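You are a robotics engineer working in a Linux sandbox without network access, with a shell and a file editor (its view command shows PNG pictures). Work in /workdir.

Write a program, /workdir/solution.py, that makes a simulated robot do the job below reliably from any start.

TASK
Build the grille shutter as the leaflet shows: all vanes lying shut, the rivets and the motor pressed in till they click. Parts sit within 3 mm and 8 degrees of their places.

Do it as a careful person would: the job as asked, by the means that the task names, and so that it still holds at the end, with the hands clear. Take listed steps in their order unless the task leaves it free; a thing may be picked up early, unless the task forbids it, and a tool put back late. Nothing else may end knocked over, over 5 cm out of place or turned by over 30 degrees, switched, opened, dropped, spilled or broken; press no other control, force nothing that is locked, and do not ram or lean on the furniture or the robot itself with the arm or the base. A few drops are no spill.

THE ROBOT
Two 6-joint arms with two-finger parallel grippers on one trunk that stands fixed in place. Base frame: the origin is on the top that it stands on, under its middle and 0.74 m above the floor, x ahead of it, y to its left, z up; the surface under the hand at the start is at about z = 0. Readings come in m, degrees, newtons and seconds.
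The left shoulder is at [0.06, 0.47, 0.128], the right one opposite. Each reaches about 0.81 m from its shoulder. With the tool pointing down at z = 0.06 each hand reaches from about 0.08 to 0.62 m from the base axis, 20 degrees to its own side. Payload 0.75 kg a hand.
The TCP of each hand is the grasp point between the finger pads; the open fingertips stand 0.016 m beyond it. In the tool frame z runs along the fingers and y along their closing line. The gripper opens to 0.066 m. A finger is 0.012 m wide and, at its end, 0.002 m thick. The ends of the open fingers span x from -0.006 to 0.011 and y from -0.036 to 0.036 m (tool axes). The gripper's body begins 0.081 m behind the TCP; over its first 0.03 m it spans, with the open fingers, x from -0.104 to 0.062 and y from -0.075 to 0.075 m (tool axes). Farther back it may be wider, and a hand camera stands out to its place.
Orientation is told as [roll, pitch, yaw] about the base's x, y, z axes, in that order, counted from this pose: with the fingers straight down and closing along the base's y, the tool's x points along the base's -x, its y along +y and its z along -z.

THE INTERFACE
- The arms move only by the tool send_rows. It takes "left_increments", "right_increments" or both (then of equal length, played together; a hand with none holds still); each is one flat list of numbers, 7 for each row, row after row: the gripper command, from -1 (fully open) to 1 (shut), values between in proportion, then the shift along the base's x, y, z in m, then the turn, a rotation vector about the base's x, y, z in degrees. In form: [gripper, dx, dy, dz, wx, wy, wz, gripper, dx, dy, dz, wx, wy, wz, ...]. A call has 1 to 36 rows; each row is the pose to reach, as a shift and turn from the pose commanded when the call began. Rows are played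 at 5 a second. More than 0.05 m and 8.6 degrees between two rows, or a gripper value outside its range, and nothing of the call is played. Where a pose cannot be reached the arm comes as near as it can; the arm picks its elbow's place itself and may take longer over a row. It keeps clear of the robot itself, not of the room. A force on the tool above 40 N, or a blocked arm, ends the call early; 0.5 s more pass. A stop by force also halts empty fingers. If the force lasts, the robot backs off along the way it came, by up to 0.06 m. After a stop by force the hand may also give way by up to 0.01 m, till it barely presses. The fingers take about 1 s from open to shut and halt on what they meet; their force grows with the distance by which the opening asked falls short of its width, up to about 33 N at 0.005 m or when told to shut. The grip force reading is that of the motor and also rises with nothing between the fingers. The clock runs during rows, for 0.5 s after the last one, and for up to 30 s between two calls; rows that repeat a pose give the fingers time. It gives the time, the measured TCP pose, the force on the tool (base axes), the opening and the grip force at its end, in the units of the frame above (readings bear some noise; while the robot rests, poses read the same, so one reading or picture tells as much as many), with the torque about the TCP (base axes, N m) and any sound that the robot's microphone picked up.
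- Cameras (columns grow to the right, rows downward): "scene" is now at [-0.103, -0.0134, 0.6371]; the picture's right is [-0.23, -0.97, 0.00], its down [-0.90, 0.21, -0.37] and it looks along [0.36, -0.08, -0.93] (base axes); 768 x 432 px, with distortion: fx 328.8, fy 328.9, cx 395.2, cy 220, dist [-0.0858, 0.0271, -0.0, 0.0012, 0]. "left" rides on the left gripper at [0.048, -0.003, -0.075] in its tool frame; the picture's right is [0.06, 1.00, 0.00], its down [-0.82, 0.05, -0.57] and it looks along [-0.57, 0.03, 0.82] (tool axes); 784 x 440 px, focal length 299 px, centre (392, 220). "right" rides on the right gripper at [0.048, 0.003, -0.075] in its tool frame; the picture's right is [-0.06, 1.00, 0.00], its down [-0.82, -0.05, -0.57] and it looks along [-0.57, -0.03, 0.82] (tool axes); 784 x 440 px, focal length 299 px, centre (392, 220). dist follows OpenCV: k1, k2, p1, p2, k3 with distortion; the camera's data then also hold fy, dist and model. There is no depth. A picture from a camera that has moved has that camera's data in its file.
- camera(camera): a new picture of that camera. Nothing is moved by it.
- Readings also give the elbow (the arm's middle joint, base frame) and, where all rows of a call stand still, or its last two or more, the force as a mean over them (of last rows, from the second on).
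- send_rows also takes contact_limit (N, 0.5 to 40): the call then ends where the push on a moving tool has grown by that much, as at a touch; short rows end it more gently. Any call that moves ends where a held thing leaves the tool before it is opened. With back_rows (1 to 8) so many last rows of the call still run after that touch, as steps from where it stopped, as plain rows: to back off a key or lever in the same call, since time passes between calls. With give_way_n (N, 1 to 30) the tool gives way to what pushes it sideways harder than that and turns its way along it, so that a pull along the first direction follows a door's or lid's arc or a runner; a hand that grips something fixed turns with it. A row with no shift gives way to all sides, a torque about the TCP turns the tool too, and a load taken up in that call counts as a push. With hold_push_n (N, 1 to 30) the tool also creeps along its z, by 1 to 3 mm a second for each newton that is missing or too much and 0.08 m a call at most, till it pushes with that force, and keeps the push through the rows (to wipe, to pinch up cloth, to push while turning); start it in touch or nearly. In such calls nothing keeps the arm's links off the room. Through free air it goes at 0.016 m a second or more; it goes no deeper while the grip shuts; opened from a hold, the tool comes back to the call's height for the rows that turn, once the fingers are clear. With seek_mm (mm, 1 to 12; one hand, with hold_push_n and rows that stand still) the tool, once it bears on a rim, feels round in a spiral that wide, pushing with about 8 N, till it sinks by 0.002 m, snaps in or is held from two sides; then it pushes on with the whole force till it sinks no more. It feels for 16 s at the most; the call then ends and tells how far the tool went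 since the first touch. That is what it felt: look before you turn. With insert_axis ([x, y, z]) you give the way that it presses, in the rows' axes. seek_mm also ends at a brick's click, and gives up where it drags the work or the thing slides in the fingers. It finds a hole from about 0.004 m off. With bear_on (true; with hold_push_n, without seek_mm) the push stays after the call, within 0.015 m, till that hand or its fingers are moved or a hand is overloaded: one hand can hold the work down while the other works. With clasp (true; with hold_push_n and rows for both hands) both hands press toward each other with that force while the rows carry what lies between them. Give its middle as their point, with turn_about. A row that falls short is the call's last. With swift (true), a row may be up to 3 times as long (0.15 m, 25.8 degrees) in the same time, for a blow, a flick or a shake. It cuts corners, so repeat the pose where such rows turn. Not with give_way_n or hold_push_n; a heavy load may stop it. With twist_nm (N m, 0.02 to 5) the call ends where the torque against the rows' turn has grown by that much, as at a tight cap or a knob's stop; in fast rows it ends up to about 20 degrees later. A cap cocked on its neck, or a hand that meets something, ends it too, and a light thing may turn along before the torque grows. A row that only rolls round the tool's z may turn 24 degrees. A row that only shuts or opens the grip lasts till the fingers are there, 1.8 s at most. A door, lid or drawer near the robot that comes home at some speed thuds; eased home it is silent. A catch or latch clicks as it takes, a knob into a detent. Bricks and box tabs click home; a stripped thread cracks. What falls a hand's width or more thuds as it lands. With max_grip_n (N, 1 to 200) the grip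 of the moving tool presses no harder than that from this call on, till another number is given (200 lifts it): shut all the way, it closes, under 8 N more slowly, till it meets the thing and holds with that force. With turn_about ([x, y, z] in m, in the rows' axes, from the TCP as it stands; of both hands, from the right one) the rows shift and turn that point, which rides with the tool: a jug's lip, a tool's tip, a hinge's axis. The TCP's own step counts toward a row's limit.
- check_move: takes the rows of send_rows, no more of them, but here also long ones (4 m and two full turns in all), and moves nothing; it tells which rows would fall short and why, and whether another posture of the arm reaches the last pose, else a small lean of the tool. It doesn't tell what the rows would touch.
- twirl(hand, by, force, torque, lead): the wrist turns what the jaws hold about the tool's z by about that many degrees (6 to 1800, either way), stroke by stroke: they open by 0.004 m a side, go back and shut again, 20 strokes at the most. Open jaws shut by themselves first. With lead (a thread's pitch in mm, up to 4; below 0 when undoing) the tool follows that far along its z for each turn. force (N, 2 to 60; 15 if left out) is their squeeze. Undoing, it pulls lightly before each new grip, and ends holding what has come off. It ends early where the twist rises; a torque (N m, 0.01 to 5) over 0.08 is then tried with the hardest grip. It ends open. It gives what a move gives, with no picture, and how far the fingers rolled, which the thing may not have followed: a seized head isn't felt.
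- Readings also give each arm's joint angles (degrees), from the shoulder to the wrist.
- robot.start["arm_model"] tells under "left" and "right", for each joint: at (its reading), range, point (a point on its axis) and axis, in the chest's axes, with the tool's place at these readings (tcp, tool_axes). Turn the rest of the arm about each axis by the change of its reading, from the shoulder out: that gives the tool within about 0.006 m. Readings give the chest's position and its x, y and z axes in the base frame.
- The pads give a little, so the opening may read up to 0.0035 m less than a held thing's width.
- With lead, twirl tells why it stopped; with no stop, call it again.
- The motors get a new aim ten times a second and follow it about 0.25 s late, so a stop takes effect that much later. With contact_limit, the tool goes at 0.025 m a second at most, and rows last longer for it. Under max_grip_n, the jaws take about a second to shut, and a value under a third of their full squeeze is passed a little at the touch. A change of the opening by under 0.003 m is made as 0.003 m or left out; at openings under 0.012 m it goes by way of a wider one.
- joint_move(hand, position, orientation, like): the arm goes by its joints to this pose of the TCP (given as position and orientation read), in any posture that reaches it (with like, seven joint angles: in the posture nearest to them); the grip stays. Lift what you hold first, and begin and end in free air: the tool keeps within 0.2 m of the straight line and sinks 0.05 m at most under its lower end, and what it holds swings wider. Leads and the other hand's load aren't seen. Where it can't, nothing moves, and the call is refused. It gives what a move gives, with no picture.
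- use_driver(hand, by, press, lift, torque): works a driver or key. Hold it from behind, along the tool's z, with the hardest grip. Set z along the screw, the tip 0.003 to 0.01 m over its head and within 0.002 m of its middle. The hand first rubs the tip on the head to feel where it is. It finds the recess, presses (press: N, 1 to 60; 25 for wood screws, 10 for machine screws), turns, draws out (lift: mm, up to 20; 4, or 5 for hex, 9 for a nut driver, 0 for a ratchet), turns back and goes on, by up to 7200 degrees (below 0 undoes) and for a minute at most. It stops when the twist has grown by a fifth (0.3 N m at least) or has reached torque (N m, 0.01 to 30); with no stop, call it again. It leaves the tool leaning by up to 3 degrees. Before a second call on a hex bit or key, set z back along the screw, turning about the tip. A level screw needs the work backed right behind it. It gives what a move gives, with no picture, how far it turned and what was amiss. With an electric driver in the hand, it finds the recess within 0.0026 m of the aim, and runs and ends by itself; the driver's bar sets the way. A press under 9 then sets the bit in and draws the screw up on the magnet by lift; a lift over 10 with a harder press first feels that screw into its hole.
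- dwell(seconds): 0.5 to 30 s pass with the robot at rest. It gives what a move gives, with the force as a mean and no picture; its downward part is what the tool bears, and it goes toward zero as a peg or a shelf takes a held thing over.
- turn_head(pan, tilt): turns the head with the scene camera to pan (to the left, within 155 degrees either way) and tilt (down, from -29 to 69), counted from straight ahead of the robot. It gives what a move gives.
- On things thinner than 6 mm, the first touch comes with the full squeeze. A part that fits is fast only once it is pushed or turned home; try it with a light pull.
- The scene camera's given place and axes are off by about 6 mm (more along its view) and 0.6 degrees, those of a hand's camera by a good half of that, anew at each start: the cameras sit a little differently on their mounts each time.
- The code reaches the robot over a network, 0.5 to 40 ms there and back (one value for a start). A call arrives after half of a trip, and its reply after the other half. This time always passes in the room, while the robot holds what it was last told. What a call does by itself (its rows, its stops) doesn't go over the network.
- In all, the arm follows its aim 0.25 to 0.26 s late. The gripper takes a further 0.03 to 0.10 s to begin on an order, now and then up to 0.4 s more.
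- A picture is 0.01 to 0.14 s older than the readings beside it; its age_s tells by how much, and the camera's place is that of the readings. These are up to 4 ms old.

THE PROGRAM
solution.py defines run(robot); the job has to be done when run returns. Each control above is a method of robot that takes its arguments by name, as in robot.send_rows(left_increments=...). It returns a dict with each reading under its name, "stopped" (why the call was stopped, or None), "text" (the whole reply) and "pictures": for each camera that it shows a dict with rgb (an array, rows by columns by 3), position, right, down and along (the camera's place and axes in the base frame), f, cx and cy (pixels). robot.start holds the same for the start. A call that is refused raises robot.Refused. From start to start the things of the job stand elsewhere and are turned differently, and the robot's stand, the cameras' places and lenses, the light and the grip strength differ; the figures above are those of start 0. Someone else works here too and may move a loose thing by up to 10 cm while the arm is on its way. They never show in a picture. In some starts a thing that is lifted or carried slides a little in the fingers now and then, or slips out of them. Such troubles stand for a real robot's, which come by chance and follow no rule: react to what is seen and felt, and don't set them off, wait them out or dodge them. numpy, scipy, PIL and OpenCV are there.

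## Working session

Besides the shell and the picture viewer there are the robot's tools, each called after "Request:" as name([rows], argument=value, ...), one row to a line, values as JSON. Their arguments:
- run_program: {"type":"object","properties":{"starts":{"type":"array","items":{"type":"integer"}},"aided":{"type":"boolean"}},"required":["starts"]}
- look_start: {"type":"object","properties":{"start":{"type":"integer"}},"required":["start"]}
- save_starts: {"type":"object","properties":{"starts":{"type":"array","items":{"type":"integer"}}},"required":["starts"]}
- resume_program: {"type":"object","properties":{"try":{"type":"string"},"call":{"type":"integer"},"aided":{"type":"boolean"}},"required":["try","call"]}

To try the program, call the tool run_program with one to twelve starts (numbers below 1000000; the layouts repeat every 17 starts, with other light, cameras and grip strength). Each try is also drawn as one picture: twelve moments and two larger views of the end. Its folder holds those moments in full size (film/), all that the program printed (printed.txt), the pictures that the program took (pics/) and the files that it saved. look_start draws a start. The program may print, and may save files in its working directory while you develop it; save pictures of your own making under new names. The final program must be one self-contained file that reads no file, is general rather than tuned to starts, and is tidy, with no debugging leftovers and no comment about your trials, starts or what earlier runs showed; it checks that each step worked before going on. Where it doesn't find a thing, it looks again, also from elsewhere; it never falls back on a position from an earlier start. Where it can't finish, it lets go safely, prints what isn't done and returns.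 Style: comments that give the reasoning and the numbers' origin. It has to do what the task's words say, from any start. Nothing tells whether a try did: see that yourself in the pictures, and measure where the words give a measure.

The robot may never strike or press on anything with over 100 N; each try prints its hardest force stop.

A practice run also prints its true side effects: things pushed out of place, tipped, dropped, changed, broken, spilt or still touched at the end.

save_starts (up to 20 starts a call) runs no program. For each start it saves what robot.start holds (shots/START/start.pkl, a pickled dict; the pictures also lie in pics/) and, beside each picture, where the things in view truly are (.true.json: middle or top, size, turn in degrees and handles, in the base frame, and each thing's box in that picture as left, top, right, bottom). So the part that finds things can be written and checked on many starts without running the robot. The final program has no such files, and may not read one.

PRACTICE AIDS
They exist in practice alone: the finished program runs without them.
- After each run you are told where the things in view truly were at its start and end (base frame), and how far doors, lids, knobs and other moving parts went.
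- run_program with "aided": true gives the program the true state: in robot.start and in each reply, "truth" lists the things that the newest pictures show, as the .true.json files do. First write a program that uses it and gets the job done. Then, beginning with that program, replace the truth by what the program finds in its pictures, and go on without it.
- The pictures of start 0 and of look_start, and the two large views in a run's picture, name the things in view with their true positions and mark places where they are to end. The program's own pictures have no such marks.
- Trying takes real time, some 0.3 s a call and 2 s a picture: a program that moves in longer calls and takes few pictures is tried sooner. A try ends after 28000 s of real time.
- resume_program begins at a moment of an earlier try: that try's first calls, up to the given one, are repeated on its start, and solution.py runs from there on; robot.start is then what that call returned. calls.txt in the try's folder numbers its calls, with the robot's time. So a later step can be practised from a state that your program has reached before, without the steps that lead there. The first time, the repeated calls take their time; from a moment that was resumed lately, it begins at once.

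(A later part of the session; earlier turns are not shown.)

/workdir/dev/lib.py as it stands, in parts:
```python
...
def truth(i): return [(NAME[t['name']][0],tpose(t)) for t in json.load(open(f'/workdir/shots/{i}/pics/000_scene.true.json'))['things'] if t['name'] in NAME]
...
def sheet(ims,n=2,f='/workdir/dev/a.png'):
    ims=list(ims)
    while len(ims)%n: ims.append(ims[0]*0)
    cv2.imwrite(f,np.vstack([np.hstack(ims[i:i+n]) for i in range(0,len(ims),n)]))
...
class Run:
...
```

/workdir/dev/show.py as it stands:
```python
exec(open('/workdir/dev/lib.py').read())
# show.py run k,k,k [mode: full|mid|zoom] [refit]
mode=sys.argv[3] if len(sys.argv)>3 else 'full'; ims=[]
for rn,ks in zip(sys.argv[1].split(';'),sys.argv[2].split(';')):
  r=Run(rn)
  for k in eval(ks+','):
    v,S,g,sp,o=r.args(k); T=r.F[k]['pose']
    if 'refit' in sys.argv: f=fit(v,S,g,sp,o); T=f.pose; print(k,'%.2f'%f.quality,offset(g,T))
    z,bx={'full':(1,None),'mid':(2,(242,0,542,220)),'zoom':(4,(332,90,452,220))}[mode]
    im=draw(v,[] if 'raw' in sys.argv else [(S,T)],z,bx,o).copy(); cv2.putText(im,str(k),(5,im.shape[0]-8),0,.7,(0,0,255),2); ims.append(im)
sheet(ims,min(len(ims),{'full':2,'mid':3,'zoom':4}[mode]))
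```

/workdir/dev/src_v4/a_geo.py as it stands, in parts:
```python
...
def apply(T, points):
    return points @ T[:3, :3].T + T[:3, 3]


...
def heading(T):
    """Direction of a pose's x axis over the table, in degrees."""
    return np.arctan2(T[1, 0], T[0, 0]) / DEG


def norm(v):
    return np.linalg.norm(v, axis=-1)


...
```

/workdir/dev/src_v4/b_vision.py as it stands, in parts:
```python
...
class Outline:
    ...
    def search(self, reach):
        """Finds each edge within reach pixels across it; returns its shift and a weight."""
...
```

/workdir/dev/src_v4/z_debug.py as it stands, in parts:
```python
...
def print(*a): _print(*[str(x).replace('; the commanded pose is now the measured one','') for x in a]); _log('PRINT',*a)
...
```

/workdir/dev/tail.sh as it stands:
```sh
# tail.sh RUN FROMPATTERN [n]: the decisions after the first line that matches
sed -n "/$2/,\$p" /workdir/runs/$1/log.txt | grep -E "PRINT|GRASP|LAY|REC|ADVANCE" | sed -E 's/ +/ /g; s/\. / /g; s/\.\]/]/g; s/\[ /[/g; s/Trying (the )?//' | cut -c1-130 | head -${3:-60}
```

Request:
run_program(starts=[4,6,14,11], aided=true)

```text
start 4: the program ran to its end; ended at 985 s after 682 calls; force stops 0; side effects: none; picture: runs/024_start4/film.png
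truly, at the start (base frame, m): shutter frame middle [0.218, 0.041, 0.015], turned -75.0 degrees; drive vane middle [0.326, 0.259, 0.009], turned -84.0 degrees; shutter vane middle [0.342, 0.348, 0.009], turned -72.0 degrees; shutter vane middle [0.011, 0.126, 0.009], turned -89.0 degrees; shutter vane middle [0.048, 0.242, 0.009], turned -115.0 degrees; keeper bar middle [-0.005, -0.183, 0.006], turned -114.0 degrees; keeper bar middle [0.136, -0.19, 0.006], turned -117.0 degrees; push rivet middle [0.231, -0.152, 0.022], turned -76.0 degrees; push rivet middle [0.242, -0.194, 0.022], turned -76.0 degrees; shutter motor middle [0.311, -0.194, 0.018], turned -97.0 degrees; leaflet middle [0.478, -0.051, 0.133], turned -95.0 degrees; rivet holder middle [0.237, -0.173, 0.013], turned -76.0 degrees; parts bin middle [0.49, -0.45, 0.063], turned -87.0 degrees
truly, at the end (base frame, m): shutter frame middle [0.178, -0.058, 0.015], turned -105.0 degrees; drive vane middle [0.182, 0.007, 0.02], turned -105.0 degrees; shutter vane middle [0.142, -0.119, 0.02], turned -105.0 degrees; shutter vane middle [0.164, -0.034, 0.02], turned -104.0 degrees; shutter vane middle [0.153, -0.077, 0.02], turned -105.0 degrees; keeper bar middle [0.103, -0.026, 0.026], turned -104.0 degrees; keeper bar middle [0.222, -0.057, 0.026], turned -104.0 degrees; push rivet middle [0.102, -0.025, 0.028], turned -16.0 degrees; push rivet middle [0.175, -0.043, 0.022], turned -69.0 degrees; shutter motor middle [0.311, -0.194, 0.018], turned -97.0 degrees; rivet holder middle [0.233, -0.22, 0.013], turned -69.0 degrees; parts bin middle [0.49, -0.45, 0.063], turned -87.0 degrees; parts bin middle [0.49, 0.55, 0.063], turned -93.0 degrees; leaflet middle [0.478, -0.051, 0.133], turned -95.0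 degrees
Trying grey vane 2 again: stopped in row 9 (left hand): the held thing left the tool
Trying grey vane 3 again: the frame is not where it was
Trying the near keeper bar again: TEST DROP at [ -17. -183.   66.]
Trying the near rivet again: TEST DROP at [ 234. -235.  101.]
Trying the far rivet again: TEST DROP at [227. -58.  79.]
Trying the far rivet again: the rivet is not between the fingers
Trying the far rivet again: the rivet is no longer where it lay
Trying the far rivet again: the rivet is no longer where it lay
Trying the far rivet again: the rivet is not between the fingers
Trying the far rivet again: there is no way to grip it
Trying the far rivet again: there is no way to grip it
Trying the far rivet again: there is no way to grip it
Trying the far rivet again: there is no way to grip it
Giving up: the far rivet could not be fitted
Not done: the far rivet, the motor
calls 682 cpu 240

start 6: the program ran to its end; ended at 713 s after 525 calls; force stops 1, the hardest at 47 N; side effects: sh keeper1 is still touched; picture: runs/024_start6/film.png
truly, at the start (base frame, m): shutter frame middle [0.178, -0.076, 0.015], turned -101.0 degrees; drive vane middle [0.251, 0.13, 0.009], turned -90.0 degrees; shutter vane middle [0.229, 0.251, 0.009], turned -123.0 degrees; shutter vane middle [0.027, 0.129, 0.009], turned -108.0 degrees; shutter vane middle [0.048, 0.261, 0.009], turned -86.0 degrees; keeper bar middle [0.007, -0.298, 0.006], turned -65.0 degrees; keeper bar middle [0.102, -0.327, 0.006], turned -99.0 degrees; push rivet middle [0.223, -0.262, 0.022], turned -114.0 degrees; push rivet middle [0.206, -0.302, 0.022], turned -114.0 degrees; shutter motor middle [0.331, -0.212, 0.018], turned -78.0 degrees; leaflet middle [0.486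, -0.071, 0.133], turned -86.0 degrees; rivet holder middle [0.214, -0.282, 0.013], turned -114.0 degrees; parts bin middle [0.49, -0.55, 0.063], turned -87.0 degrees
truly, at the end (base frame, m): shutter frame middle [0.195, 0.001, 0.015], turned -95.0 degrees; drive vane middle [0.188, 0.065, 0.02], turned -95.0 degrees; shutter vane middle [0.169, -0.066, 0.02], turned -95.0 degrees; shutter vane middle [0.177, 0.022, 0.02], turned -95.0 degrees; shutter vane middle [0.173, -0.022, 0.02], turned -95.0 degrees; keeper bar middle [0.114, 0.02, 0.026], turned -95.0 degrees; keeper bar middle [0.104, -0.314, 0.049], turned -93.0 degrees; push rivet middle [0.223, -0.262, 0.022], turned -114.0 degrees; push rivet middle [0.206, -0.302, 0.022], turned -114.0 degrees; shutter motor middle [0.331, -0.212, 0.018], turned -78.0 degrees; rivet holder middle [0.214, -0.282, 0.013], turned -114.0 degrees; parts bin middle [0.49, 0.45, 0.063], turned -93.0 degrees; parts bin middle [0.49, -0.55, 0.063], turned -87.0 degrees; leaflet middle [0.486, -0.071, 0.133], turned -86.0 degrees
Trying grey vane 1 again: stopped in row 6 (left hand): the held thing left the tool
Trying the near keeper bar again: TEST DROP at [  86. -165.   83.]
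Trying the far keeper bar again: it has slid too far in the fingers
Trying the far keeper bar again: stopped in row 2 (right hand): the force on the tool passed its limit at 47 N (the readings are from after the stop)
Trying the far keeper bar again: the right hand does not get to its place
Trying the far keeper bar again: the frame is no longer where it lay
Trying the far keeper bar again: the frame is no longer where it lay
Trying the far keeper bar again: the frame is no longer where it lay
Trying the far keeper bar again: the frame is no longer where it lay
Trying the far keeper bar again: the frame is no longer where it lay
Trying the far keeper bar again: the frame is no longer where it lay
Giving up: the far keeper bar could not be fitted
Not done: the far keeper bar, the near rivet, the far rivet, the motor
calls 525 cpu 121

start 14: the program ran to its end; ended at 1002 s after 747 calls; force stops 0; side effects: none; picture: runs/024_start14/film.png
truly, at the start (base frame, m): shutter frame middle [0.156, 0.002, 0.015], turned -92.0 degrees; drive vane middle [0.257, 0.197, 0.009], turned -98.0 degrees; shutter vane middle [0.232, 0.281, 0.009], turned -87.0 degrees; shutter vane middle [0.082, 0.167, 0.009], turned -96.0 degrees; shutter vane middle [0.058, 0.282, 0.009], turned -101.0 degrees; keeper bar middle [0.005, -0.21, 0.006], turned -94.0 degrees; keeper bar middle [0.069, -0.312, 0.006], turned -71.0 degrees; push rivet middle [0.199, -0.292, 0.022], turned -72.0 degrees; push rivet middle [0.213, -0.334, 0.022], turned -72.0 degrees; shutter motor middle [0.289, -0.233, 0.018], turned -96.0 degrees; leaflet middle [0.487, -0.112, 0.133], turned -95.0 degrees; rivet holder middle [0.206, -0.313, 0.013], turned -72.0 degrees; parts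 bin middle [0.49, 0.45, 0.063], turned -93.0 degrees
truly, at the end (base frame, m): shutter frame middle [0.176, 0.02, 0.015], turned -111.0 degrees; drive vane middle [0.187, 0.085, 0.02], turned -111.0 degrees; shutter vane middle [0.149, 0.005, 0.02], turned -111.0 degrees; shutter vane middle [0.164, 0.047, 0.02], turned -111.0 degrees; shutter vane middle [0.133, -0.036, 0.02], turned -111.0 degrees; keeper bar middle [0.104, 0.062, 0.026], turned -111.0 degrees; keeper bar middle [0.219, 0.018, 0.026], turned -111.0 degrees; push rivet middle [0.104, 0.062, 0.028], turned -56.0 degrees; push rivet middle [0.22, 0.017, 0.028], turned -137.0 degrees; shutter motor middle [0.274, 0.067, 0.022], turned -110.0 degrees; rivet holder middle [0.205, -0.314, 0.013], turned -72.0 degrees; parts bin middle [0.49, 0.45, 0.063], turned -93.0 degrees; parts bin middle [0.49, -0.55, 0.063], turned -87.0 degrees; leaflet middle [0.487, -0.112, 0.133], turned -95.0 degrees
Trying grey vane 3 again: TEST DROP at [149.  79.  84.]
Trying the near keeper bar again: TEST DROP at [171.  -4.  85.]
Trying the far keeper bar again: TEST DROP at [  89. -244.   90.]
Trying the near rivet again: TEST DROP at [ 183. -134.  109.]
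Trying the far rivet again: TEST DROP at [ 219. -244.   72.]
Trying the motor again: TEST DROP at [247. -24.  88.]
Trying the motor again: the right hand does not get to its place
The shutter is built.
calls 747 cpu 207

start 11: the program ran to its end; ended at 683 s after 570 calls; force stops 0; side effects: none; picture: runs/024_start11/film.png
truly, at the start (base frame, m): shutter frame middle [0.189, -0.074, 0.015], turned -93.0 degrees; drive vane middle [0.239, 0.147, 0.009], turned -56.0 degrees; shutter vane middle [0.226, 0.285, 0.009], turned -109.0 degrees; shutter vane middle [0.03, 0.12, 0.009], turned -104.0 degrees; shutter vane middle [0.026, 0.233, 0.009], turned -109.0 degrees; keeper bar middle [0.042, -0.212, 0.006], turned -91.0 degrees; keeper bar middle [0.116, -0.323, 0.006], turned -95.0 degrees; push rivet middle [0.183, -0.267, 0.022], turned -84.0 degrees; push rivet middle [0.188, -0.311, 0.022], turned -84.0 degrees; shutter motor middle [0.28, -0.313, 0.018], turned -55.0 degrees; leaflet middle [0.486, -0.135, 0.133], turned -85.0 degrees; rivet holder middle [0.185, -0.289, 0.013], turned -84.0 degrees; parts bin middle [0.49, -0.55, 0.063], turned -87.0 degrees
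truly, at the end (base frame, m): shutter frame middle [0.189, -0.051, 0.015], turned -104.0 degrees; drive vane middle [0.193, 0.014, 0.02], turned -104.0 degrees; shutter vane middle [0.155, -0.113, 0.02], turned -104.0 degrees; shutter vane middle [0.176, -0.027, 0.02], turned -104.0 degrees; shutter vane middle [0.165, -0.069, 0.02], turned -104.0 degrees; keeper bar middle [0.113, -0.018, 0.026], turned -104.0 degrees; keeper bar middle [0.234, -0.049, 0.026], turned -104.0 degrees; push rivet middle [0.113, -0.018, 0.028], turned -79.0 degrees; push rivet middle [0.233, -0.048, 0.028], turned -72.0 degrees; shutter motor middle [0.281, 0.008, 0.022], turned -104.0 degrees; rivet holder middle [0.188, -0.289, 0.013], turned -88.0 degrees; parts bin middle [0.49, 0.45, 0.063], turned -93.0 degrees; leaflet middle [0.486, -0.135, 0.133], turned -85.0 degrees; parts bin middle [0.49, -0.55, 0.063], turned -87.0 degrees
Trying grey vane 2 again: TEST DROP at [114. 127.  82.]
Trying the far keeper bar again: it has slid too far in the fingers
Trying the far keeper bar again: the right hand does not get to its place
Trying the far keeper bar again: stopped in row 4 (right hand): the held thing left the tool
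The shutter is built.
calls 570 cpu 110
```

```bash
cd /workdir; grep -n "slid too far" runs/024_start6/log.txt runs/024_start11/log.txt; n=$(grep -n "slid too far" runs/024_start6/log.txt | cut -d: -f1); sed -n "$((n-14)),$((n+45))p" runs/024_start6/log.txt | sed -E 's/ +/ /g' | cut -c1-200
```

```text
runs/024_start6/log.txt:437:PRINT Trying the far keeper bar again: it has slid too far in the fingers
runs/024_start11/log.txt:398:PRINT Trying the far keeper bar again: it has slid too far in the fingers
c365 t454 r rest<travel<go 1 [ 95.1 -327.5 73.6] [-0.6 0.2 81. ] F [1.5, 0.3, 2.1] w65.9 0.0 
c366 t455 r follow<move<grasp 2 [ 94.1 -325.8 39.4] [-0.8 0.2 81.2] F [0.0, 0.9, 1.1] w40.0 0.0 
c367 t456 r follow<settle<grasp 1 [ 93.8 -326.7 37.2] [-0.8 0.2 81.2] F [0.6, 0.7, 1.8] w40.0 0.0 
 F92 pic368 grasp<set_in<fetch keeper bar q0.98 d [-0.22 -0.2 0.18 -0.01 0.03 -0.04] at [ 94.96 -325.06 -0.11] -98.8
c369 t457 r follow<move<grasp 3 [ 94.4 -326.3 19. ] [-0.8 0.5 81.3] F [-0.4, 1.0, 2.4] w30.0 0.1 
c370 t458 r fingers<grasp<set_in 3 [ 94.8 -327.2 17.9] [-0.7 0.4 81.4] F [-0.3, 3.7, 1.4] w15.3 29.0 
c371 t460 r follow<move<lift 7 [ 93. -328.2 71.2] [-0.2 0.3 81. ] F [-1.3, -1.2, -8.7] w15.4 29.2 
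c372 t464 r follow<move<travel 16 [203.3 -50.2 85.8] [-0.2 0.2 75.3] F [-1.9, -6.3, -1.3] w15.3 29.2 
c373 t465 r rest<travel<go 1 [203.5 -49.9 85.9] [-0.1 0.1 75.3] F [-2.4, -3.4, 0.7] w15.3 29.3 
 F93 pic374 measure_load<measure<insert keeper bar q0.32 d [ 3.47 0.09 -1.08 -0.09 0.8 -0.08] at [203.23 -51.16 66.8 ] -105.0
 F94 pic374 measure_load<measure<insert keeper bar q0.73 d [-3.36 0.28 3.22 -0.02 40.22 -1.25] at [205.16 -44.62 71.13] -106.4
 F95 pic374 measure_load<measure<insert keeper bar q0.73 d [-3.33 0.26 3.29 -0.05 40.34 -1.23] at [205.14 -44.64 71.2 ] -106.4
 F96 pic374 measure_load<measure<insert keeper bar q0.73 d [-3.33 0.26 3.31 -0.06 40.36 -1.22] at [205.14 -44.65 71.23] -106.4
 F97 pic374 track_frame<measure<insert shutter q0.62 d [-11.75 -1.37 0.49 0.13 0.16 10.43] at [164.04 -41.55 0.4 ] -94.5
PRINT Trying the far keeper bar again: it has slid too far in the fingers
c375 t467 r follow<move<lift 1 [203.7 -49.3 86.4] [-0.1 -0. 75.3] F [-2.5, -6.4, -0.6] w15.3 29.6 
 LAY [ 95. -325. -0.] -99 up [0. 0. 1.]
c376 t471 r follow<move<travel 17 [ 97. -323.8 69.6] [-0.5 41.6 82.8] F [1.9, 1.2, 7.4] w15.5 29.0 
c377 t472 r rest<travel<go 1 [ 97.2 -324.2 68.8] [-0.6 41.6 82.8] F [1.6, 0.8, 7.6] w15.3 29.0 
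c378 t473 r rest<travel<go 1 [ 97.3 -324.3 68.7] [-0.6 41.6 82.8] F [1.5, 1.4, 7.3] w15.3 29.2 
c379 t474 r follow<move<lay_down 2 [ 96.7 -328. 54.1] [-0.6 43.3 82.8] F [-0.8, -0.3, -3.9] w13.6 28.8 {'stopped': 'stopped in row 2 (right hand): the force on the tool passed its limit at 47 N (the r
PRINT Trying the far keeper bar again: stopped in row 2 (right hand): the force on the tool passed its limit at 47 N (the readings are from after the stop); the commanded pose is now the measured one
c380 t475 r follow<move<lift 4 [ 98.6 -321. 82.9] [-0.6 41.4 82.9] F [0.3, -1.0, -3.8] w13.4 29.3 {'stops so far': '1, the hardest at 47 N'}
 LAY [ 95. -325. -0.] -99 up [0. 0. 1.]
c381 t477 r follow<move<travel 3 [ 98.2 -314.4 73.6] [-0.7 39.2 82.3] F [2.6, 0.5, 2.0] w13.4 29.5 {'stops so far': '1, the hardest at 47 N'}
c382 t478 r rest<travel<go 1 [ 97.9 -314.9 72.5] [-0.8 39.6 82.4] F [0.4, -0.1, 1.3] w13.4 29.1 {'stops so far': '1, the hardest at 47 N'}
c383 t479 r rest<travel<go 1 [ 97.8 -315. 72.5] [-0.8 39.6 82.4] F [0.9, 0.1, 1.2] w13.4 29.2 {'stops so far': '1, the hardest at 47 N'}
c384 t480 r follow<move<lay_down 2 [ 97.8 -316.7 33.7] [-0.3 40.3 83.1] F [2.6, 4.4, 27.3] w11.5 29.1 {'stops so far': '1, the hardest at 47 N'}
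c385 t480 r follow<settle<lay_down 1 [ 97.8 -318.4 24. ] [-0.4 39.8 83.2] F [3.8, 6.4, 25.5] w9.7 28.7 {'stops so far': '1, the hardest at 47 N'}
c386 t481 r follow<settle<lay_down 1 [ 97.6 -319.6 20.5] [-0.6 40.6 82.8] F [5.9, 5.6, 24.3] w9.0 28.9 {'stops so far': '1, the hardest at 47 N'}
c387 t482 r follow<settle<lay_down 1 [ 97.6 -319.6 20.6] [-0.6 40.6 82.7] F [5.5, 4.5, 20.9] w8.7 28.6 {'stops so far': '1, the hardest at 47 N'}
c388 t483 r follow<settle<lay_down 1 [ 97.6 -319.6 20.5] [-0.5 40.6 82.5] F [7.9, 3.4, 21.6] w8.7 28.9 {'stops so far': '1, the hardest at 47 N'}
PRINT Trying the far keeper bar again: the right hand does not get to its place
c389 t484 r fingers<release<let_go 3 [ 91.1 -321.9 17.3] [ 0.3 41.3 80.9] F [0.8, 1.1, 2.1] w23.7 0.1 {'stops so far': '1, the hardest at 47 N'}
c390 t485 r follow<move<release 4 [ 95.8 -301.1 40. ] [ 0. 39.9 80.8] F [-0.3, -0.4, -2.9] w23.7 0.1 {'stops so far': '1, the hardest at 47 N'}
c391 t486 r follow<move<lift 3 [ 96.8 -296.4 63.5] [-0.1 38.6 80.8] F [0.4, -1.0, -4.2] w65.9 0.1 {'stops so far': '1, the hardest at 47 N'}
c392 t488 r follow<move<lift 6 [ 97.7 -292.1 107.4] [ 0.1 37. 81.1] F [0.1, -0.5, -3.1] w65.9 0.1 {'stops so far': '1, the hardest at 47 N'}
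c393 t493 r follow<move<travel 20 [ 261.9 -355.7 207.2] [ 0.4 -2.3 -0.1] F [-0.7, 0.4, -2.3] w65.9 0.1 {'stops so far': '1, the hardest at 47 N'}
c394 t494 r rest<travel<park 1 [ 262. -355.7 207.7] [ 0.4 -2.3 -0.1] F [0.2, 0.1, -2.9] w65.9 0.1 {'stops so far': '1, the hardest at 47 N'}
 SURVEY 395 shutter [('0.83', 168.0, 1.0, -98)]
c397 t501 r follow<move<travel 20 [170.7 -65. 187. ] [ -0.4 -11. 90. ] F [-2.3, -5.4, -2.6] w65.9 0.1 {'stops so far': '1, the hardest at 47 N'}
c398 t502 r rest<travel<go 1 [170.7 -64.9 187.1] [ -0.4 -11. 90. ] F [-1.1, -5.3, -2.4] w65.9 0.1 {'stops so far': '1, the hardest at 47 N'}
 F98 pic399 sight_frame<views_of_frame<review shutter q0.95 d [-2.06 -1.04 0.59 0.02 0.05 2.99] at [167.54 2.76 0.59] -94.5
ADVANCE 399 the far keeper bar
c400 t507 r follow<move<travel 20 [ 258.6 -359. 204.9] [ 0.3 -1.1 -0.1] F [3.1, 2.0, 2.2] w65.9 0.1 {'stops so far': '1, the hardest at 47 N'}
c401 t508 r rest<travel<park 1 [ 258.5 -359.1 204.8] [ 0.2 -1. -0.1] F [3.5, 2.0, 1.1] w65.9 0.1 {'stops so far': '1, the hardest at 47 N'}
 SURVEY 402 shutter [('0.83', 168.0, 1.0, -98)]
c404 t515 r follow<move<travel 20 [169.9 -66.8 185.8] [ -0.3 -10.5 89.9] F [-2.4, -5.9, -2.2] w65.9 0.1 {'stops so far': '1, the hardest at 47 N'}
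c405 t516 r rest<travel<go 1 [169.9 -66.7 185.9] [ -0.3 -10.5 89.9] F [-1.1, -6.4, -1.4] w65.9 0.1 {'stops so far': '1, the hardest at 47 N'}
 F99 pic406 sight_frame<views_of_frame<arrange shutter q0.95 d [-2.02 -1.06 0.61 0.02 0.05 2.98] at [167.52 2.72 0.61] -94.5
 GRASP frame right 0 [168. 3. 1.] -95 up [-0. 0. 1.] lean 0
c409 t521 r follow<move<travel 20 [164.2 -91.7 93.1] [ 0.3 -0. -4.5] F [0.5, 0.9, 4.1] w65.9 0.0 {'stops so far': '1, the hardest at 47 N'}
c410 t522 r rest<travel<go 1 [164.1 -91.7 92.9] [ 0.3 -0. -4.5] F [0.5, 0.3, 2.7] w65.9 0.0 {'stops so far': '1, the hardest at 47 N'}
c411 t523 r follow<move<grasp 2 [164. -90.9 57.9] [ 0.3 0. -4.7] F [0.1, 0.3, 1.8] w37.0 0.2 {'stops so far': '1, the hardest at 47 N'}
c412 t524 r follow<settle<grasp 1 [163.6 -92. 54.5] [ 0.2 -0. -4.7] F [0.0, 0.4, 2.3] w37.0 0.1 {'stops so far': '1, the hardest at 47 N'}
 F100 pic413 grasp<arrange<advance frame q0.57 d [-0.12 -0.46 0. -0.08 0.05 0.06] at [167.07 2.87 0.62] -94.5
PRINT Trying the far keeper bar again: the frame is no longer where it lay
c414 t525 r follow<move<lift 5 [164. -90.8 95.2] [ 0.5 -0.1 -4.4] F [0.6, -0.2, -3.2] w37.0 0.1 {'stops so far': '1, the hardest at 47 N'}
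c415 t529 r follow<move<travel 16 [ 260. -360.2 202.4] [ 0.4 -0.6 0. ] F [-0.7, 1.4, -2.7] w65.9 0.0 {'stops so far': '1, the hardest at 47 N'}
c416 t530 r rest<travel<park 1 [ 260. -360.2 202.5] [ 0.4 -0.6 0. ] F [-1.8, 0.3, -2.7] w65.9 0.0 {'stops so far': '1, the hardest at 47 N'}
```

View /workdir/runs/024_start6/film.png

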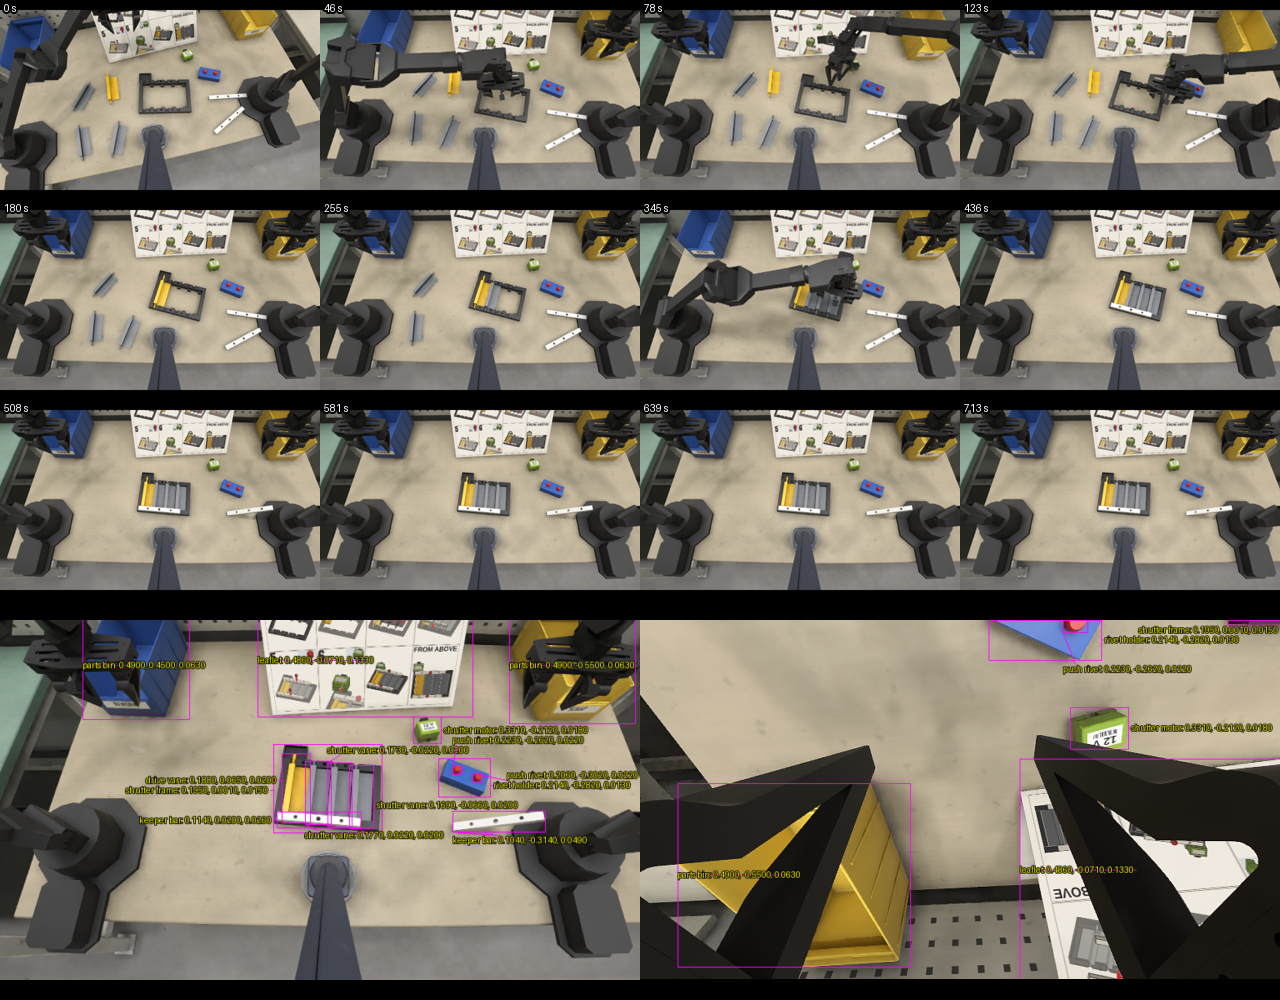

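```bash
cd /workdir; python dev/show.py 024_start6 96,97 full; for d in runs/02[0-4]_start*; do grep -hE "measure_load" $d/log.txt | sed -E 's/\[ +/[/g; s/ +/ /g' | awk -v d=$(basename $d) '{s=$0; sub(/.* d \[/,"",s); sub(/\].*/,"",s); split(s,a," "); if ((a[5]>4||a[5]<-4||a[1]>2.5||a[1]<-2.5||a[3]>2.5||a[3]<-2.5||a[4]>4||a[4]<-4)) print d,$0}' | sed 's/measure_load[^ ]*//' | cut -c1-120; done | awk '{k=$1 $3; l[k]=$0; if(!(k in s)){s[k]=1; o[n++]=k}} END{for(i=0;i<n;i++) print l[o[i]]}'
```

```text
020_start11  F86 pic289  keeper bar q0.93 d [-4.1 0.06 4.09 0.01 32.88 -0.45] at [137.43 -19.48 72.39] -105.0
020_start2  F96 pic336  keeper bar q0.99 d [2.61 -0.09 -1.76 -0.17 -20.53 1.98] at [146.27 -30.78 66.52] -99.8
020_start5  F85 pic290  vane q0.92 d [-1.5 -2.28 -13.07 -11.51 3.3 -0.31] at [206.14 -42.95 49.24] -84.9
020_start6  F59 pic192  vane q0.71 d [-0.56 -9.59 -7.98 -16.83 0.01 0.28] at [147.07 -59.28 53.83] -113.5
020_start6  F91 pic322  keeper bar q0.87 d [-2.84 0.01 3. 0.15 25.91 0.21] at [209.78 -62.29 69.4 ] -118.9
020_start6  F101 pic361  keeper bar q0.94 d [-5.18 -0.32 -11.25 0.09 23.63 -0.73] at [142.36 -25.14 58.19] -120.4
020_start8  F95 pic358  keeper bar q0.95 d [-4.6 0.53 -8.13 -0.46 19.12 1.51] at [136.14 -19.77 60.9 ] -95.1
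021_start11  F93 pic332  keeper bar q0.90 d [-3.82 -0.02 3.75 0.03 37.08 -0.21] at [137.93 -22.27 71.35] -105.2
023_start0  F37 pic125  drive vane q0.91 d [-0.21 -1.35 -2.56 -5.57 -0.01 0.27] at [176.89 34.92 53.52] -97.7
023_start0  F95 pic383  keeper bar q0.97 d [-4.88 0.61 -14.82 -0.73 19.9 1.15] at [134.2 -22.48 51.69] -96.9
023_start14  F99 pic470  keeper bar q0.94 d [-2.64 -0.22 2.62 0.22 24.3 1.96] at [131.09 -7.35 72.06] -88.9
023_start2  F93 pic375  keeper bar q0.96 d [2.52 0.97 -9.29 -0.19 -12.61 -1.24] at [147.18 -28.93 55.15] -103.0
023_start2  F105 pic442  rivet q0.88 d [0.14 -0.52 2.59 -1.41 0.05 -0. ] at [222.18 -39.83 95.06] -56.9
023_start4  F88 pic361  keeper bar q0.98 d [0.34 0.02 -2.74 -0. -0.43 -0.07] at [126.71 -5.51 62.6 ] -87.0
024_start11  F87 pic334  keeper bar q0.87 d [-3.84 0.06 3.83 0.04 36.96 -0.08] at [211.72 -44.54 69.82] -105.1
024_start11  F95 pic400  keeper bar q0.88 d [-1.68 0.01 -6.74 0.07 9.53 0.01] at [210.04 -41.55 58.7 ] -104.1
024_start14  F100 pic423  keeper bar q0.95 d [-1.15 -0.19 1.45 0.21 16.14 2.1 ] at [191.79 23.87 67.59] -108.3
024_start4  F70 pic251  vane q0.51 d [-0.27 11.63 -14.43 -35.86 0.8 3.02] at [181.99 -66.05 44.48] -84.2
024_start4  F114 pic475  rivet q0.86 d [0.1 0.7 -2.75 -2.53 -0.08 0. ] at [125.84 -33.74 88.04] -28.7
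024_start6  F70 pic279  vane q0.82 d [0.33 -0.99 -1.29 -4.03 -1.22 -0.09] at [147.12 -100.13 61.13] -105.2
024_start6  F96 pic374  keeper bar q0.73 d [-3.33 0.26 3.31 -0.06 40.36 -1.22] at [205.14 -44.65 71.23] -106.4
```

View /workdir/dev/a.png

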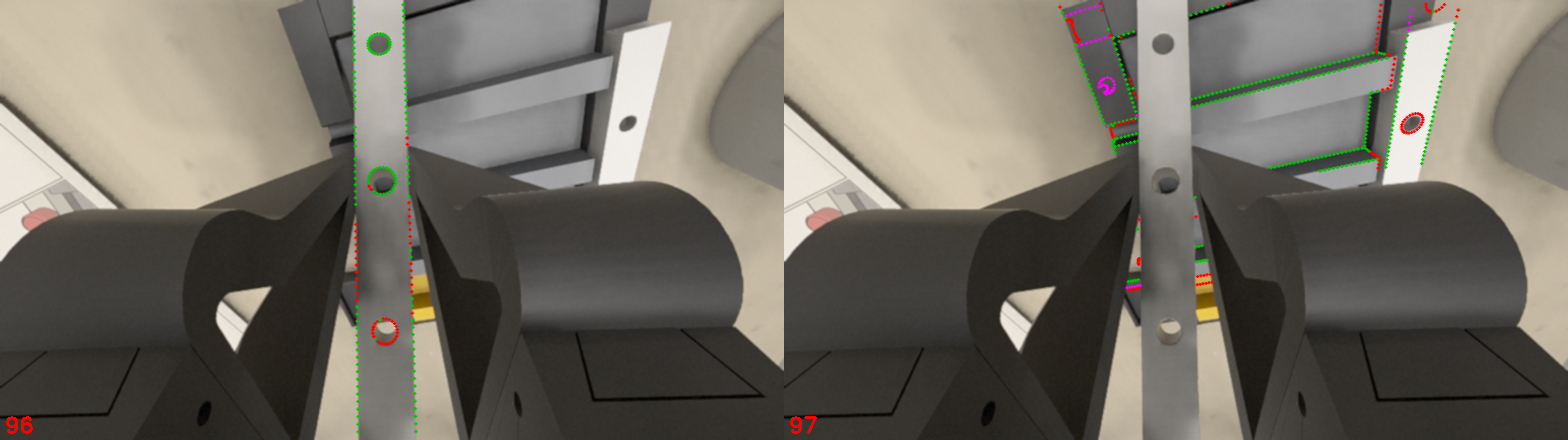

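```bash
cd /workdir; grep -E "REC|GRASP" runs/024_start6/log.txt | cut -c1-140 | sed -n 12,22p; python - <<'E'
exec(open('dev/lib.py').read())
r=Run('024_start6')
ims=[]
for k in (91,92):
    ims.append(cv2.imread(r.file[r.F[k]['n']]))
a=cv2.imread(sorted(glob.glob('runs/024_start6/film/*'))[0]); print(a.shape, sorted(glob.glob('runs/024_start6/film/*')))
h,w=a.shape[:2]
ims.append(cv2.resize(a[int(h*.25):int(h*.75),int(w*.5):],(784,440),interpolation=cv2.INTER_CUBIC))
a=cv2.imread(sorted(glob.glob('runs/024_start6/film/*'))[11]); h,w=a.shape[:2]
ims.append(cv2.resize(a[int(h*.4):int(h*.9),int(w*.5):],(784,440),interpolation=cv2.INTER_CUBIC))
sheet([(255*(i/255.)**.55).astype(np.uint8) for i in ims])
E
```

```text
  REC F79 pic298 keeper bar 8 fits [   2. -300.    6.] q0.87 like 0.84 [  -0.5 -296.5    0.1] -65 up [0.   0.01 1.  ]
  GRASP keeper bar right 0 [  -0. -297.    0.] -65 up [0. 0. 1.] lean 1
  REC F82 pic326 keeper bar 4 fits [  86. -163.   15.] q1.00 like 1.23 [  40.7 -199.5   -0.8] 83 up [0. 0. 1.]
  GRASP keeper bar right 0 [  41. -199.   -1.] -97 up [-0. -0.  1.] lean 0
  REC F91 pic360 keeper bar 32 fits [  98. -328.    6.] q0.81 like 0.82 [  95.1 -325.3   -0.3] 81 up [-0.   -0.01  1.  ]
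  GRASP keeper bar right 0 [  95. -325.   -0.] -99 up [0. 0. 1.] lean 1
  GRASP frame right 0 [168.   3.   1.] -95 up [-0.  0.  1.] lean 0
  GRASP frame right 0 [168.   3.   1.] -95 up [-0.  0.  1.] lean 0
  GRASP frame right 0 [167.   3.   1.] -95 up [-0.  0.  1.] lean 0
  GRASP frame right 0 [167.   2.   0.] -95 up [-0.  0.  1.] lean 0
  GRASP frame right 0 [168.   3.   1.] -95 up [-0.  0.  1.] lean 0
(400, 640, 3) ['runs/024_start6/film/00_0s.png', 'runs/024_start6/film/01_46s.png', 'runs/024_start6/film/02_78s.png', 'runs/024_start6/film/03_123s.png', 'runs/024_start6/film/04_180s.png', 'runs/024_start6/film/05_255s.png', 'runs/024_start6/film/06_345s.png', 'runs/024_start6/film/07_436s.png', 'runs/024_start6/film/08_508s.png', 'runs/024_start6/film/09_581s.png', 'runs/024_start6/film/10_639s.png', 'runs/024_start6/film/11_713s.png']
```

View /workdir/dev/a.png

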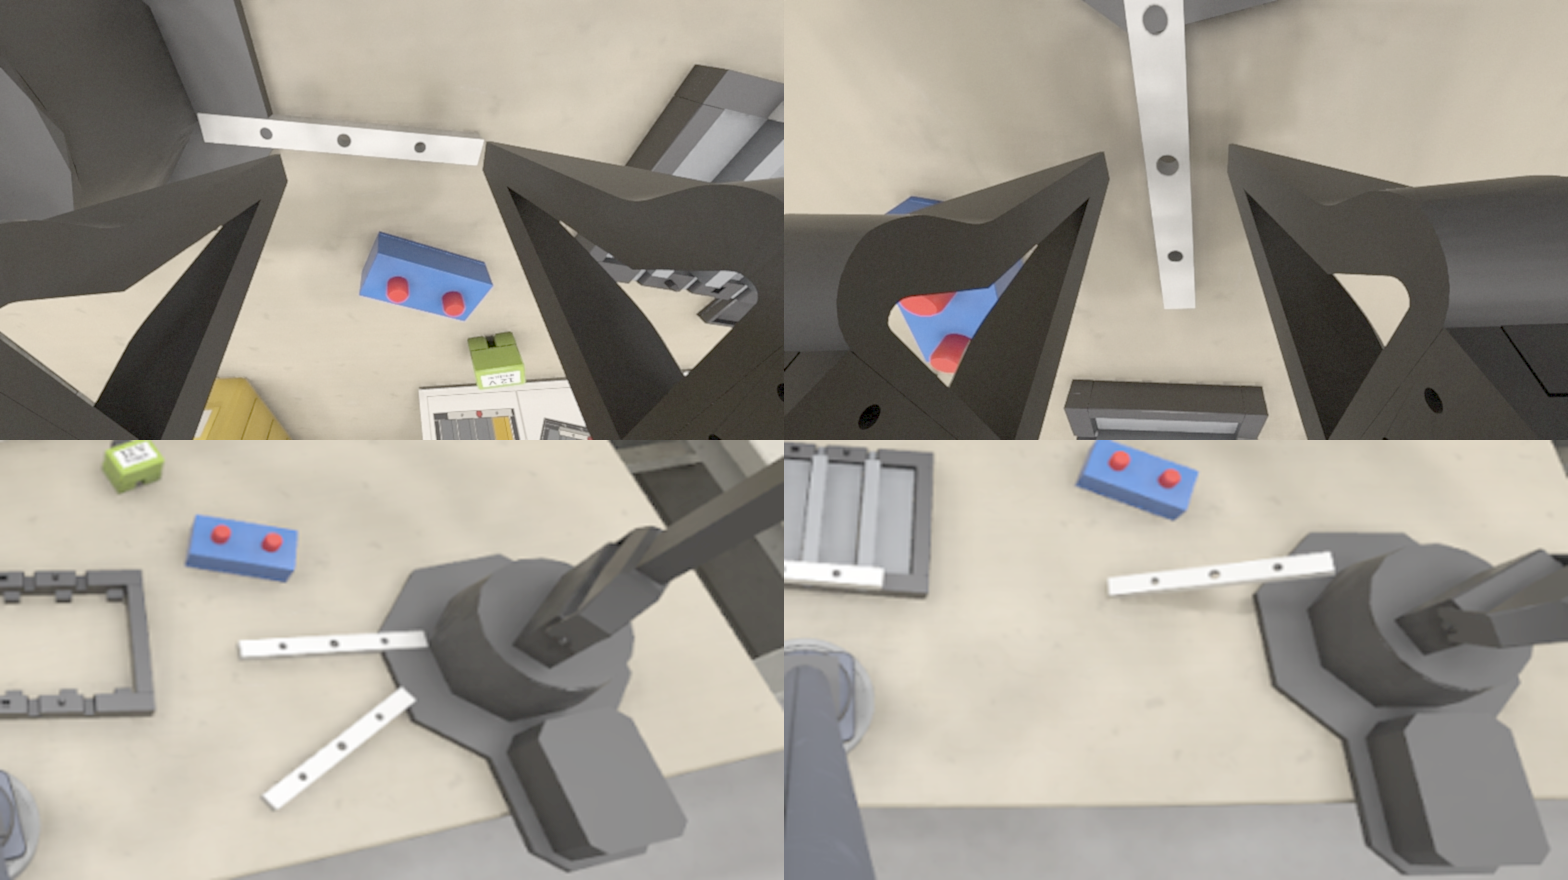

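```bash
cd /workdir; python - <<'E'
exec(open('dev/lib.py').read())
for i in range(17):
    for S,T in truth(i):
        P=apply(T,S.corners); m=P[:,0]<.2
        if m.any() and abs(P[m,1]).max()>.345:
            p=P[m][abs(P[m,1]).argmax()]; r=norm(np.c_[P[:,0]-.06,abs(P[:,1])-.47]).min()
            print(i,S.name,(p[:2]*1e3).round(),'r %.0f'%(r*1e3),round(heading(T)))
E
for d in runs/02[0-4]_start*; do grep -E "GRASP|measure_load|follow<move<lift" $d/log.txt | awk -v d=$(basename $d) '/GRASP/{g=$0;n=0;l=""} /lift/{if(l==""){l=$0; sub(/.*F \[/,"",l); sub(/\].*/,"",l)}} /measure_load/{s=$0; sub(/.* d \[ */,"",s); sub(/\].*/,"",s); split(s,a," +"); if (n==0&&(a[5]>4||a[5]<-4||a[4]>4||a[4]<-4)) {n=1; print d,g,"| F",l,"|",a[4],a[5]}}' | sed -E 's/ +/ /g; s/up \[[^]]*\]//'; done
```

```text
0 keeper bar [  57. -394.] r 76 -84
1 keeper bar [ 143. -383.] r 110 -92
2 keeper bar [  42. -380.] r 92 -56
2 keeper bar [ 143. -363.] r 136 -79
3 keeper bar [ 140. -360.] r 136 -83
5 keeper bar [ -19. -373.] r 125 -100
5 keeper bar [  70. -354.] r 117 -119
6 keeper bar [  34. -374.] r 100 -65
6 keeper bar [  97. -407.] r 69 -99
7 keeper bar [  29. -352.] r 122 -98
7 keeper bar [  86. -357.] r 116 -100
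8 keeper bar [ -11. -366.] r 126 -102
8 keeper bar [ 122. -402.] r 92 -79
9 keeper bar [  31. -362.] r 112 -69
11 keeper bar [ 117. -403.] r 79 -95
13 keeper bar [ -28. -384.] r 123 -107
13 keeper bar [ 109. -351.] r 125 -96
14 keeper bar [  87. -390.] r 84 -71
15 keeper bar [  52. -388.] r 82 -82
16 keeper bar [ 103. -376.] r 99 -95
020_start11 GRASP keeper bar right 0 [ 116. -322. 0.] -95 | F 1.0, -0.3, -7.1 | 0.01 32.88
020_start2 GRASP keeper bar right 0 [ -4. -308. -1.] 124 | F 3.4, 2.5, -7.3 | -0.17 -20.53
020_start5 GRASP vane left 0 [275. 154. 1.] -71 | F 0.1, 0.2, -3.4 | -11.51 3.3
020_start6 GRASP vane left 0 [ 39. 279. -1.] -86 | F -0.9, -0.4, -4.4 | -16.72 -0.25
020_start6 GRASP keeper bar right 0 [ -0. -296. 0.] -65 | F -0.2, -0.9, -8.5 | 0.15 25.91
020_start6 GRASP keeper bar right 1 [ 94. -325. -0.] -99 | F -1.2, 0.3, -6.4 | 0.09 23.63
020_start8 GRASP keeper bar right 1 [ 121. -322. 1.] -78 | F 1.5, 0.7, -6.3 | -0.46 19.12
021_start11 GRASP keeper bar right 0 [ 116. -322. -0.] -95  lean 1 | F -0.3, 1.8, -8.9 | 0.03 37.08
023_start0 GRASP drive vane left 0 [207. 160. 0.] -63  lean 0 | F -0.3, 1.0, -3.7 | -5.57 -0.01
023_start0 GRASP keeper bar right 1 [ 47. -316. -1.] -84  lean 1 | F 2.7, 1.7, -5.4 | -0.73 19.9
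023_start14 GRASP keeper bar right 0 [ 64. -314. -1.] -70  lean 0 | F 2.7, 1.4, -6.2 | 0.22 24.3
023_start2 GRASP keeper bar right 2 [ 9. -122. -1.] -93  lean 1 | F 1.4, -0.7, -4.0 | -0.19 -12.61
024_start11 GRASP keeper bar right 0 [ 116. -322. -0.] -95  lean 1 | F 1.8, 0.0, -8.0 | 0.12 27.02
024_start11 GRASP keeper bar right 1 [ 111. -312. -0.] -67  lean 1 | F 0.4, 0.7, -3.6 | 0.07 9.53
024_start14 GRASP keeper bar right 0 [ 34. -301. -0.] -66  lean 0 | F 3.6, 2.9, -5.7 | 0.21 16.14
024_start4 GRASP vane left 0 [327. 362. 0.] -72  lean 0 | F -0.6, -0.2, -4.0 | -19.67 0.69
024_start6 GRASP vane left 0 [230. 266. -0.] -123  lean 1 | F -0.2, 0.1, -4.9 | -4.03 -1.22
024_start6 GRASP keeper bar right 0 [ 95. -325. -0.] -99  lean 1 | F -1.3, -1.2, -8.7 | -0.02 40.22
```

```bash
cd /workdir; cat runs/02[134]_start*/log.txt | grep "track_frame" | sed -E 's/\[ +/[/g; s/ +/ /g' | python -c "
import sys,re,numpy as np
R={}
for l in sys.stdin:
    m=re.search(r'(track\S+) \S+ q(\S+) d \[(.*?)\]',l); d=np.array(m[3].split(),float); R.setdefault(m[1],[]).append([float(m[2]),np.hypot(*d[:2]),abs(d[2]),abs(d[5])])
np.set_printoptions(suppress=True,precision=2)
for k,v in R.items():
    v=np.array(v); print(k,len(v)); print(np.percentile(v,[0,1,5,50,95,99,100],axis=0).T); print(v[(v[:,0]<.7)|(v[:,1]>2.5)])
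"; sh dev/tail.sh 024_start4 "ADVANCE.*grey vane 3" 8; sh dev/tail.sh 024_start4 "ADVANCE.*far rivet" 40
```

```text
track_frame<measure<insert 239
[[ 0.11  0.69  0.76  0.89  0.95  0.98  0.99]
 [ 0.01  0.04  0.11  0.39  1.12  5.6  11.83]
 [ 0.    0.    0.01  0.22  0.72  0.93  1.93]
 [ 0.    0.    0.01  0.05  0.27  0.97 10.43]]
[[ 0.81  5.57  0.31  1.12]
 [ 0.86  5.61  0.38  0.73]
 [ 0.69  0.91  0.21  0.11]
 [ 0.11  6.72  1.93  2.36]
 [ 0.62 11.83  0.49 10.43]]
track_frame<set_in<fetch 104
[[0.62 0.63 0.68 0.81 0.88 0.89 0.9 ]
 [0.06 0.06 0.13 0.46 1.23 1.64 1.88]
 [0.   0.   0.01 0.12 0.47 0.84 0.88]
 [0.   0.   0.01 0.1  0.41 0.63 0.72]]
[[0.68 0.38 0.2  0.06]
 [0.62 1.24 0.04 0.13]
 [0.65 0.56 0.01 0.1 ]
 [0.69 0.44 0.02 0.02]
 [0.66 0.54 0.03 0.06]
 [0.68 0.52 0.06 0.05]
 [0.69 0.51 0.04 0.09]
 [0.63 1.44 0.02 0.2 ]
 [0.69 0.13 0.12 0.12]
 [0.64 1.28 0.   0.38]]
ADVANCE 231 grey vane 3
 REC F65 pic238 vane 4 fits [328 342 9] q0.99 like 0.68 [327.4 362.1 0.4] -72 up [0.01 0 1 ]
 GRASP vane left 0 [327 362 0] -72 up [0 0 1] lean 0
PRINT grey vane 3 again: the frame is not where it was
 LAY [120 240 0] -87 up [0 0 1]
ADVANCE 271 grey vane 3
 REC F73 pic277 vane 4 fits [121 225 9] q0.99 like 0.70 [120.8 239.1 -0.2] -88 up [-0 -0 1]
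 GRASP vane left 0 [121 239 -0] -88 up [-0 -0 1] lean 0
ADVANCE 506 the far rivet
 REC F121 pic514 rivet 2 fits [234 -234 22] q1.00 like 1.19 [229.7 -237.6 26 ] 8 up [0.01 -0.01 1 ]
 GRASP rivet right 0 [230 -238 26] -68 up [0 0 1] lean 1
PRINT far rivet again: TEST DROP at [227 -58 79]
ADVANCE 540 the far rivet
 REC F126 pic544 rivet 8 fits [224 -60 15] q0.88 like 1.22 [205.3 -52.7 26 ] -172 up [0.01 -0 1 ]
 GRASP rivet right 0 [205 -53 26] -97 up [0 -0 1] lean 1
PRINT far rivet again: the rivet is not between the fingers
ADVANCE 565 the far rivet
 REC F129 pic569 rivet 2 fits [205 -53 15] q0.93 like 1.09 [204.8 -49.5 26 ] 8 up [0.01 -0 1 ]
 GRASP rivet right 0 [205 -50 26] -83 up [0 0 1] lean 0
PRINT far rivet again: the rivet is no longer where it lay
ADVANCE 584 the far rivet
 REC F132 pic588 rivet 2 fits [205 -50 22] q0.97 like 1.12 [204.8 -49.1 26 ] 0 up [0 -0 1]
 GRASP rivet right 0 [205 -49 26] -120 up [-0 0 1] lean 0
PRINT far rivet again: the rivet is no longer where it lay
ADVANCE 603 the far rivet
 REC F135 pic607 rivet 32 fits [205 -49 22] None
 REC F136 pic614 rivet 32 fits [208 -48 22] q0.86 like 1.16 [201.5 -49 38.4] -173 up [-0.08 0.01 -1 ]
 GRASP rivet right 16 [202 -49 38] -68 up [0 -0.1 -1 ] lean 18
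PRINT far rivet again: the rivet is not between the fingers
ADVANCE 643 the far rivet
 REC F139 pic647 rivet 16 fits [205 -49 15] q0.96 like 2.06 [169.4 -41.6 19 ] 112 up [0 1 0.02]
PRINT far rivet again: there is no way to grip it
ADVANCE 654 the far rivet
 REC F141 pic658 rivet 24 fits [166 -43 19] q0.95 like 1.68 [169.8 -41.7 18.6] 112 up [0 1 0.03]
PRINT far rivet again: there is no way to grip it
ADVANCE 665 the far rivet
 REC F143 pic669 rivet 24 fits [166 -43 19] q0.94 like 1.69 [169.6 -41.7 19.1] 112 up [0 1 0.02]
PRINT far rivet again: there is no way to grip it
ADVANCE 676 the far rivet
 REC F145 pic680 rivet 24 fits [166 -43 19] q0.93 like 1.68 [170 -41.5 18.4] 112 up [0 1 0.03]
PRINT far rivet again: there is no way to grip it
PRINT Giving up: the far rivet could not be fitted
PRINT Not done: the far rivet, the motor
```

```bash
cd /workdir; grep -E " F(6[6-9]|7[0-2]) " runs/024_start4/log.txt | sed -E 's/ +/ /g'; grep -E "sight_frame" runs/024_start4/log.txt | tail -16| head -4 | sed -E 's/ +/ /g'; python dev/show.py 024_start4 68,71,126,127,136,139 mid
```

```text
 F66 pic245 grasp<set_in<fetch vane q0.93 d [-0.13 0.15 -0.38 -0.03 0.03 0. ] at [327.54 362.25 -0.03] -71.7
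 F67 pic251 measure_load<measure<insert vane q0.20 d [ 1.06 -0.24 -0.58 0.07 1.45 -0.49] at [170.21 -68.08 58.32] -87.3
 F68 pic251 measure_load<measure<insert vane q0.72 d [ -0.76 -6.28 -14.35 -19.67 0.69 1.03] at [164.08 -66.57 44.56] -85.9
 F69 pic251 measure_load<measure<insert vane q0.49 d [ -0.07 7.46 -12.1 -34.35 0.68 2.82] at [177.83 -66.49 46.81] -84.3
 F70 pic251 measure_load<measure<insert vane q0.51 d [ -0.27 11.63 -14.43 -35.86 0.8 3.02] at [181.99 -66.05 44.48] -84.2
 F71 pic251 track_frame<measure<insert shutter q0.11 d [-6.08 -2.87 -1.93 0.05 -0.03 2.36] at [162.74 -12.03 -2.57] -85.1
 F72 pic271 sight_frame<views_of_frame<review shutter q0.94 d [ 3.74 0.91 -0.08 -0.01 0.02 0.96] at [160.46 -56.71 -0.08] -104.0
 F28 pic69 sight_frame<calibrate<prepare shutter q0.94 d [-0.77 -0.14 0.45 -0.06 0.21 0.16] at [189.28 35.95 0.45] -73.7
 F30 pic73 sight_frame<calibrate<prepare shutter q0.99 d [ 0.31 0.31 0.23 -0.26 0.24 0.06] at [189.94 34.81 0.23] -73.7
 F32 pic81 sight_frame<views_of_frame<arrange shutter q0.97 d [ 0.48 2.77 -0.22 0.01 0. -0.16] at [190.38 33.25 -0.22] -75.2
 F34 pic102 sight_frame<views_of_frame<review shutter q0.99 d [ 1.18 2.02 -0.21 -0. 0.01 2.5 ] at [166.42 -17.18 -0.21] -87.5
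```

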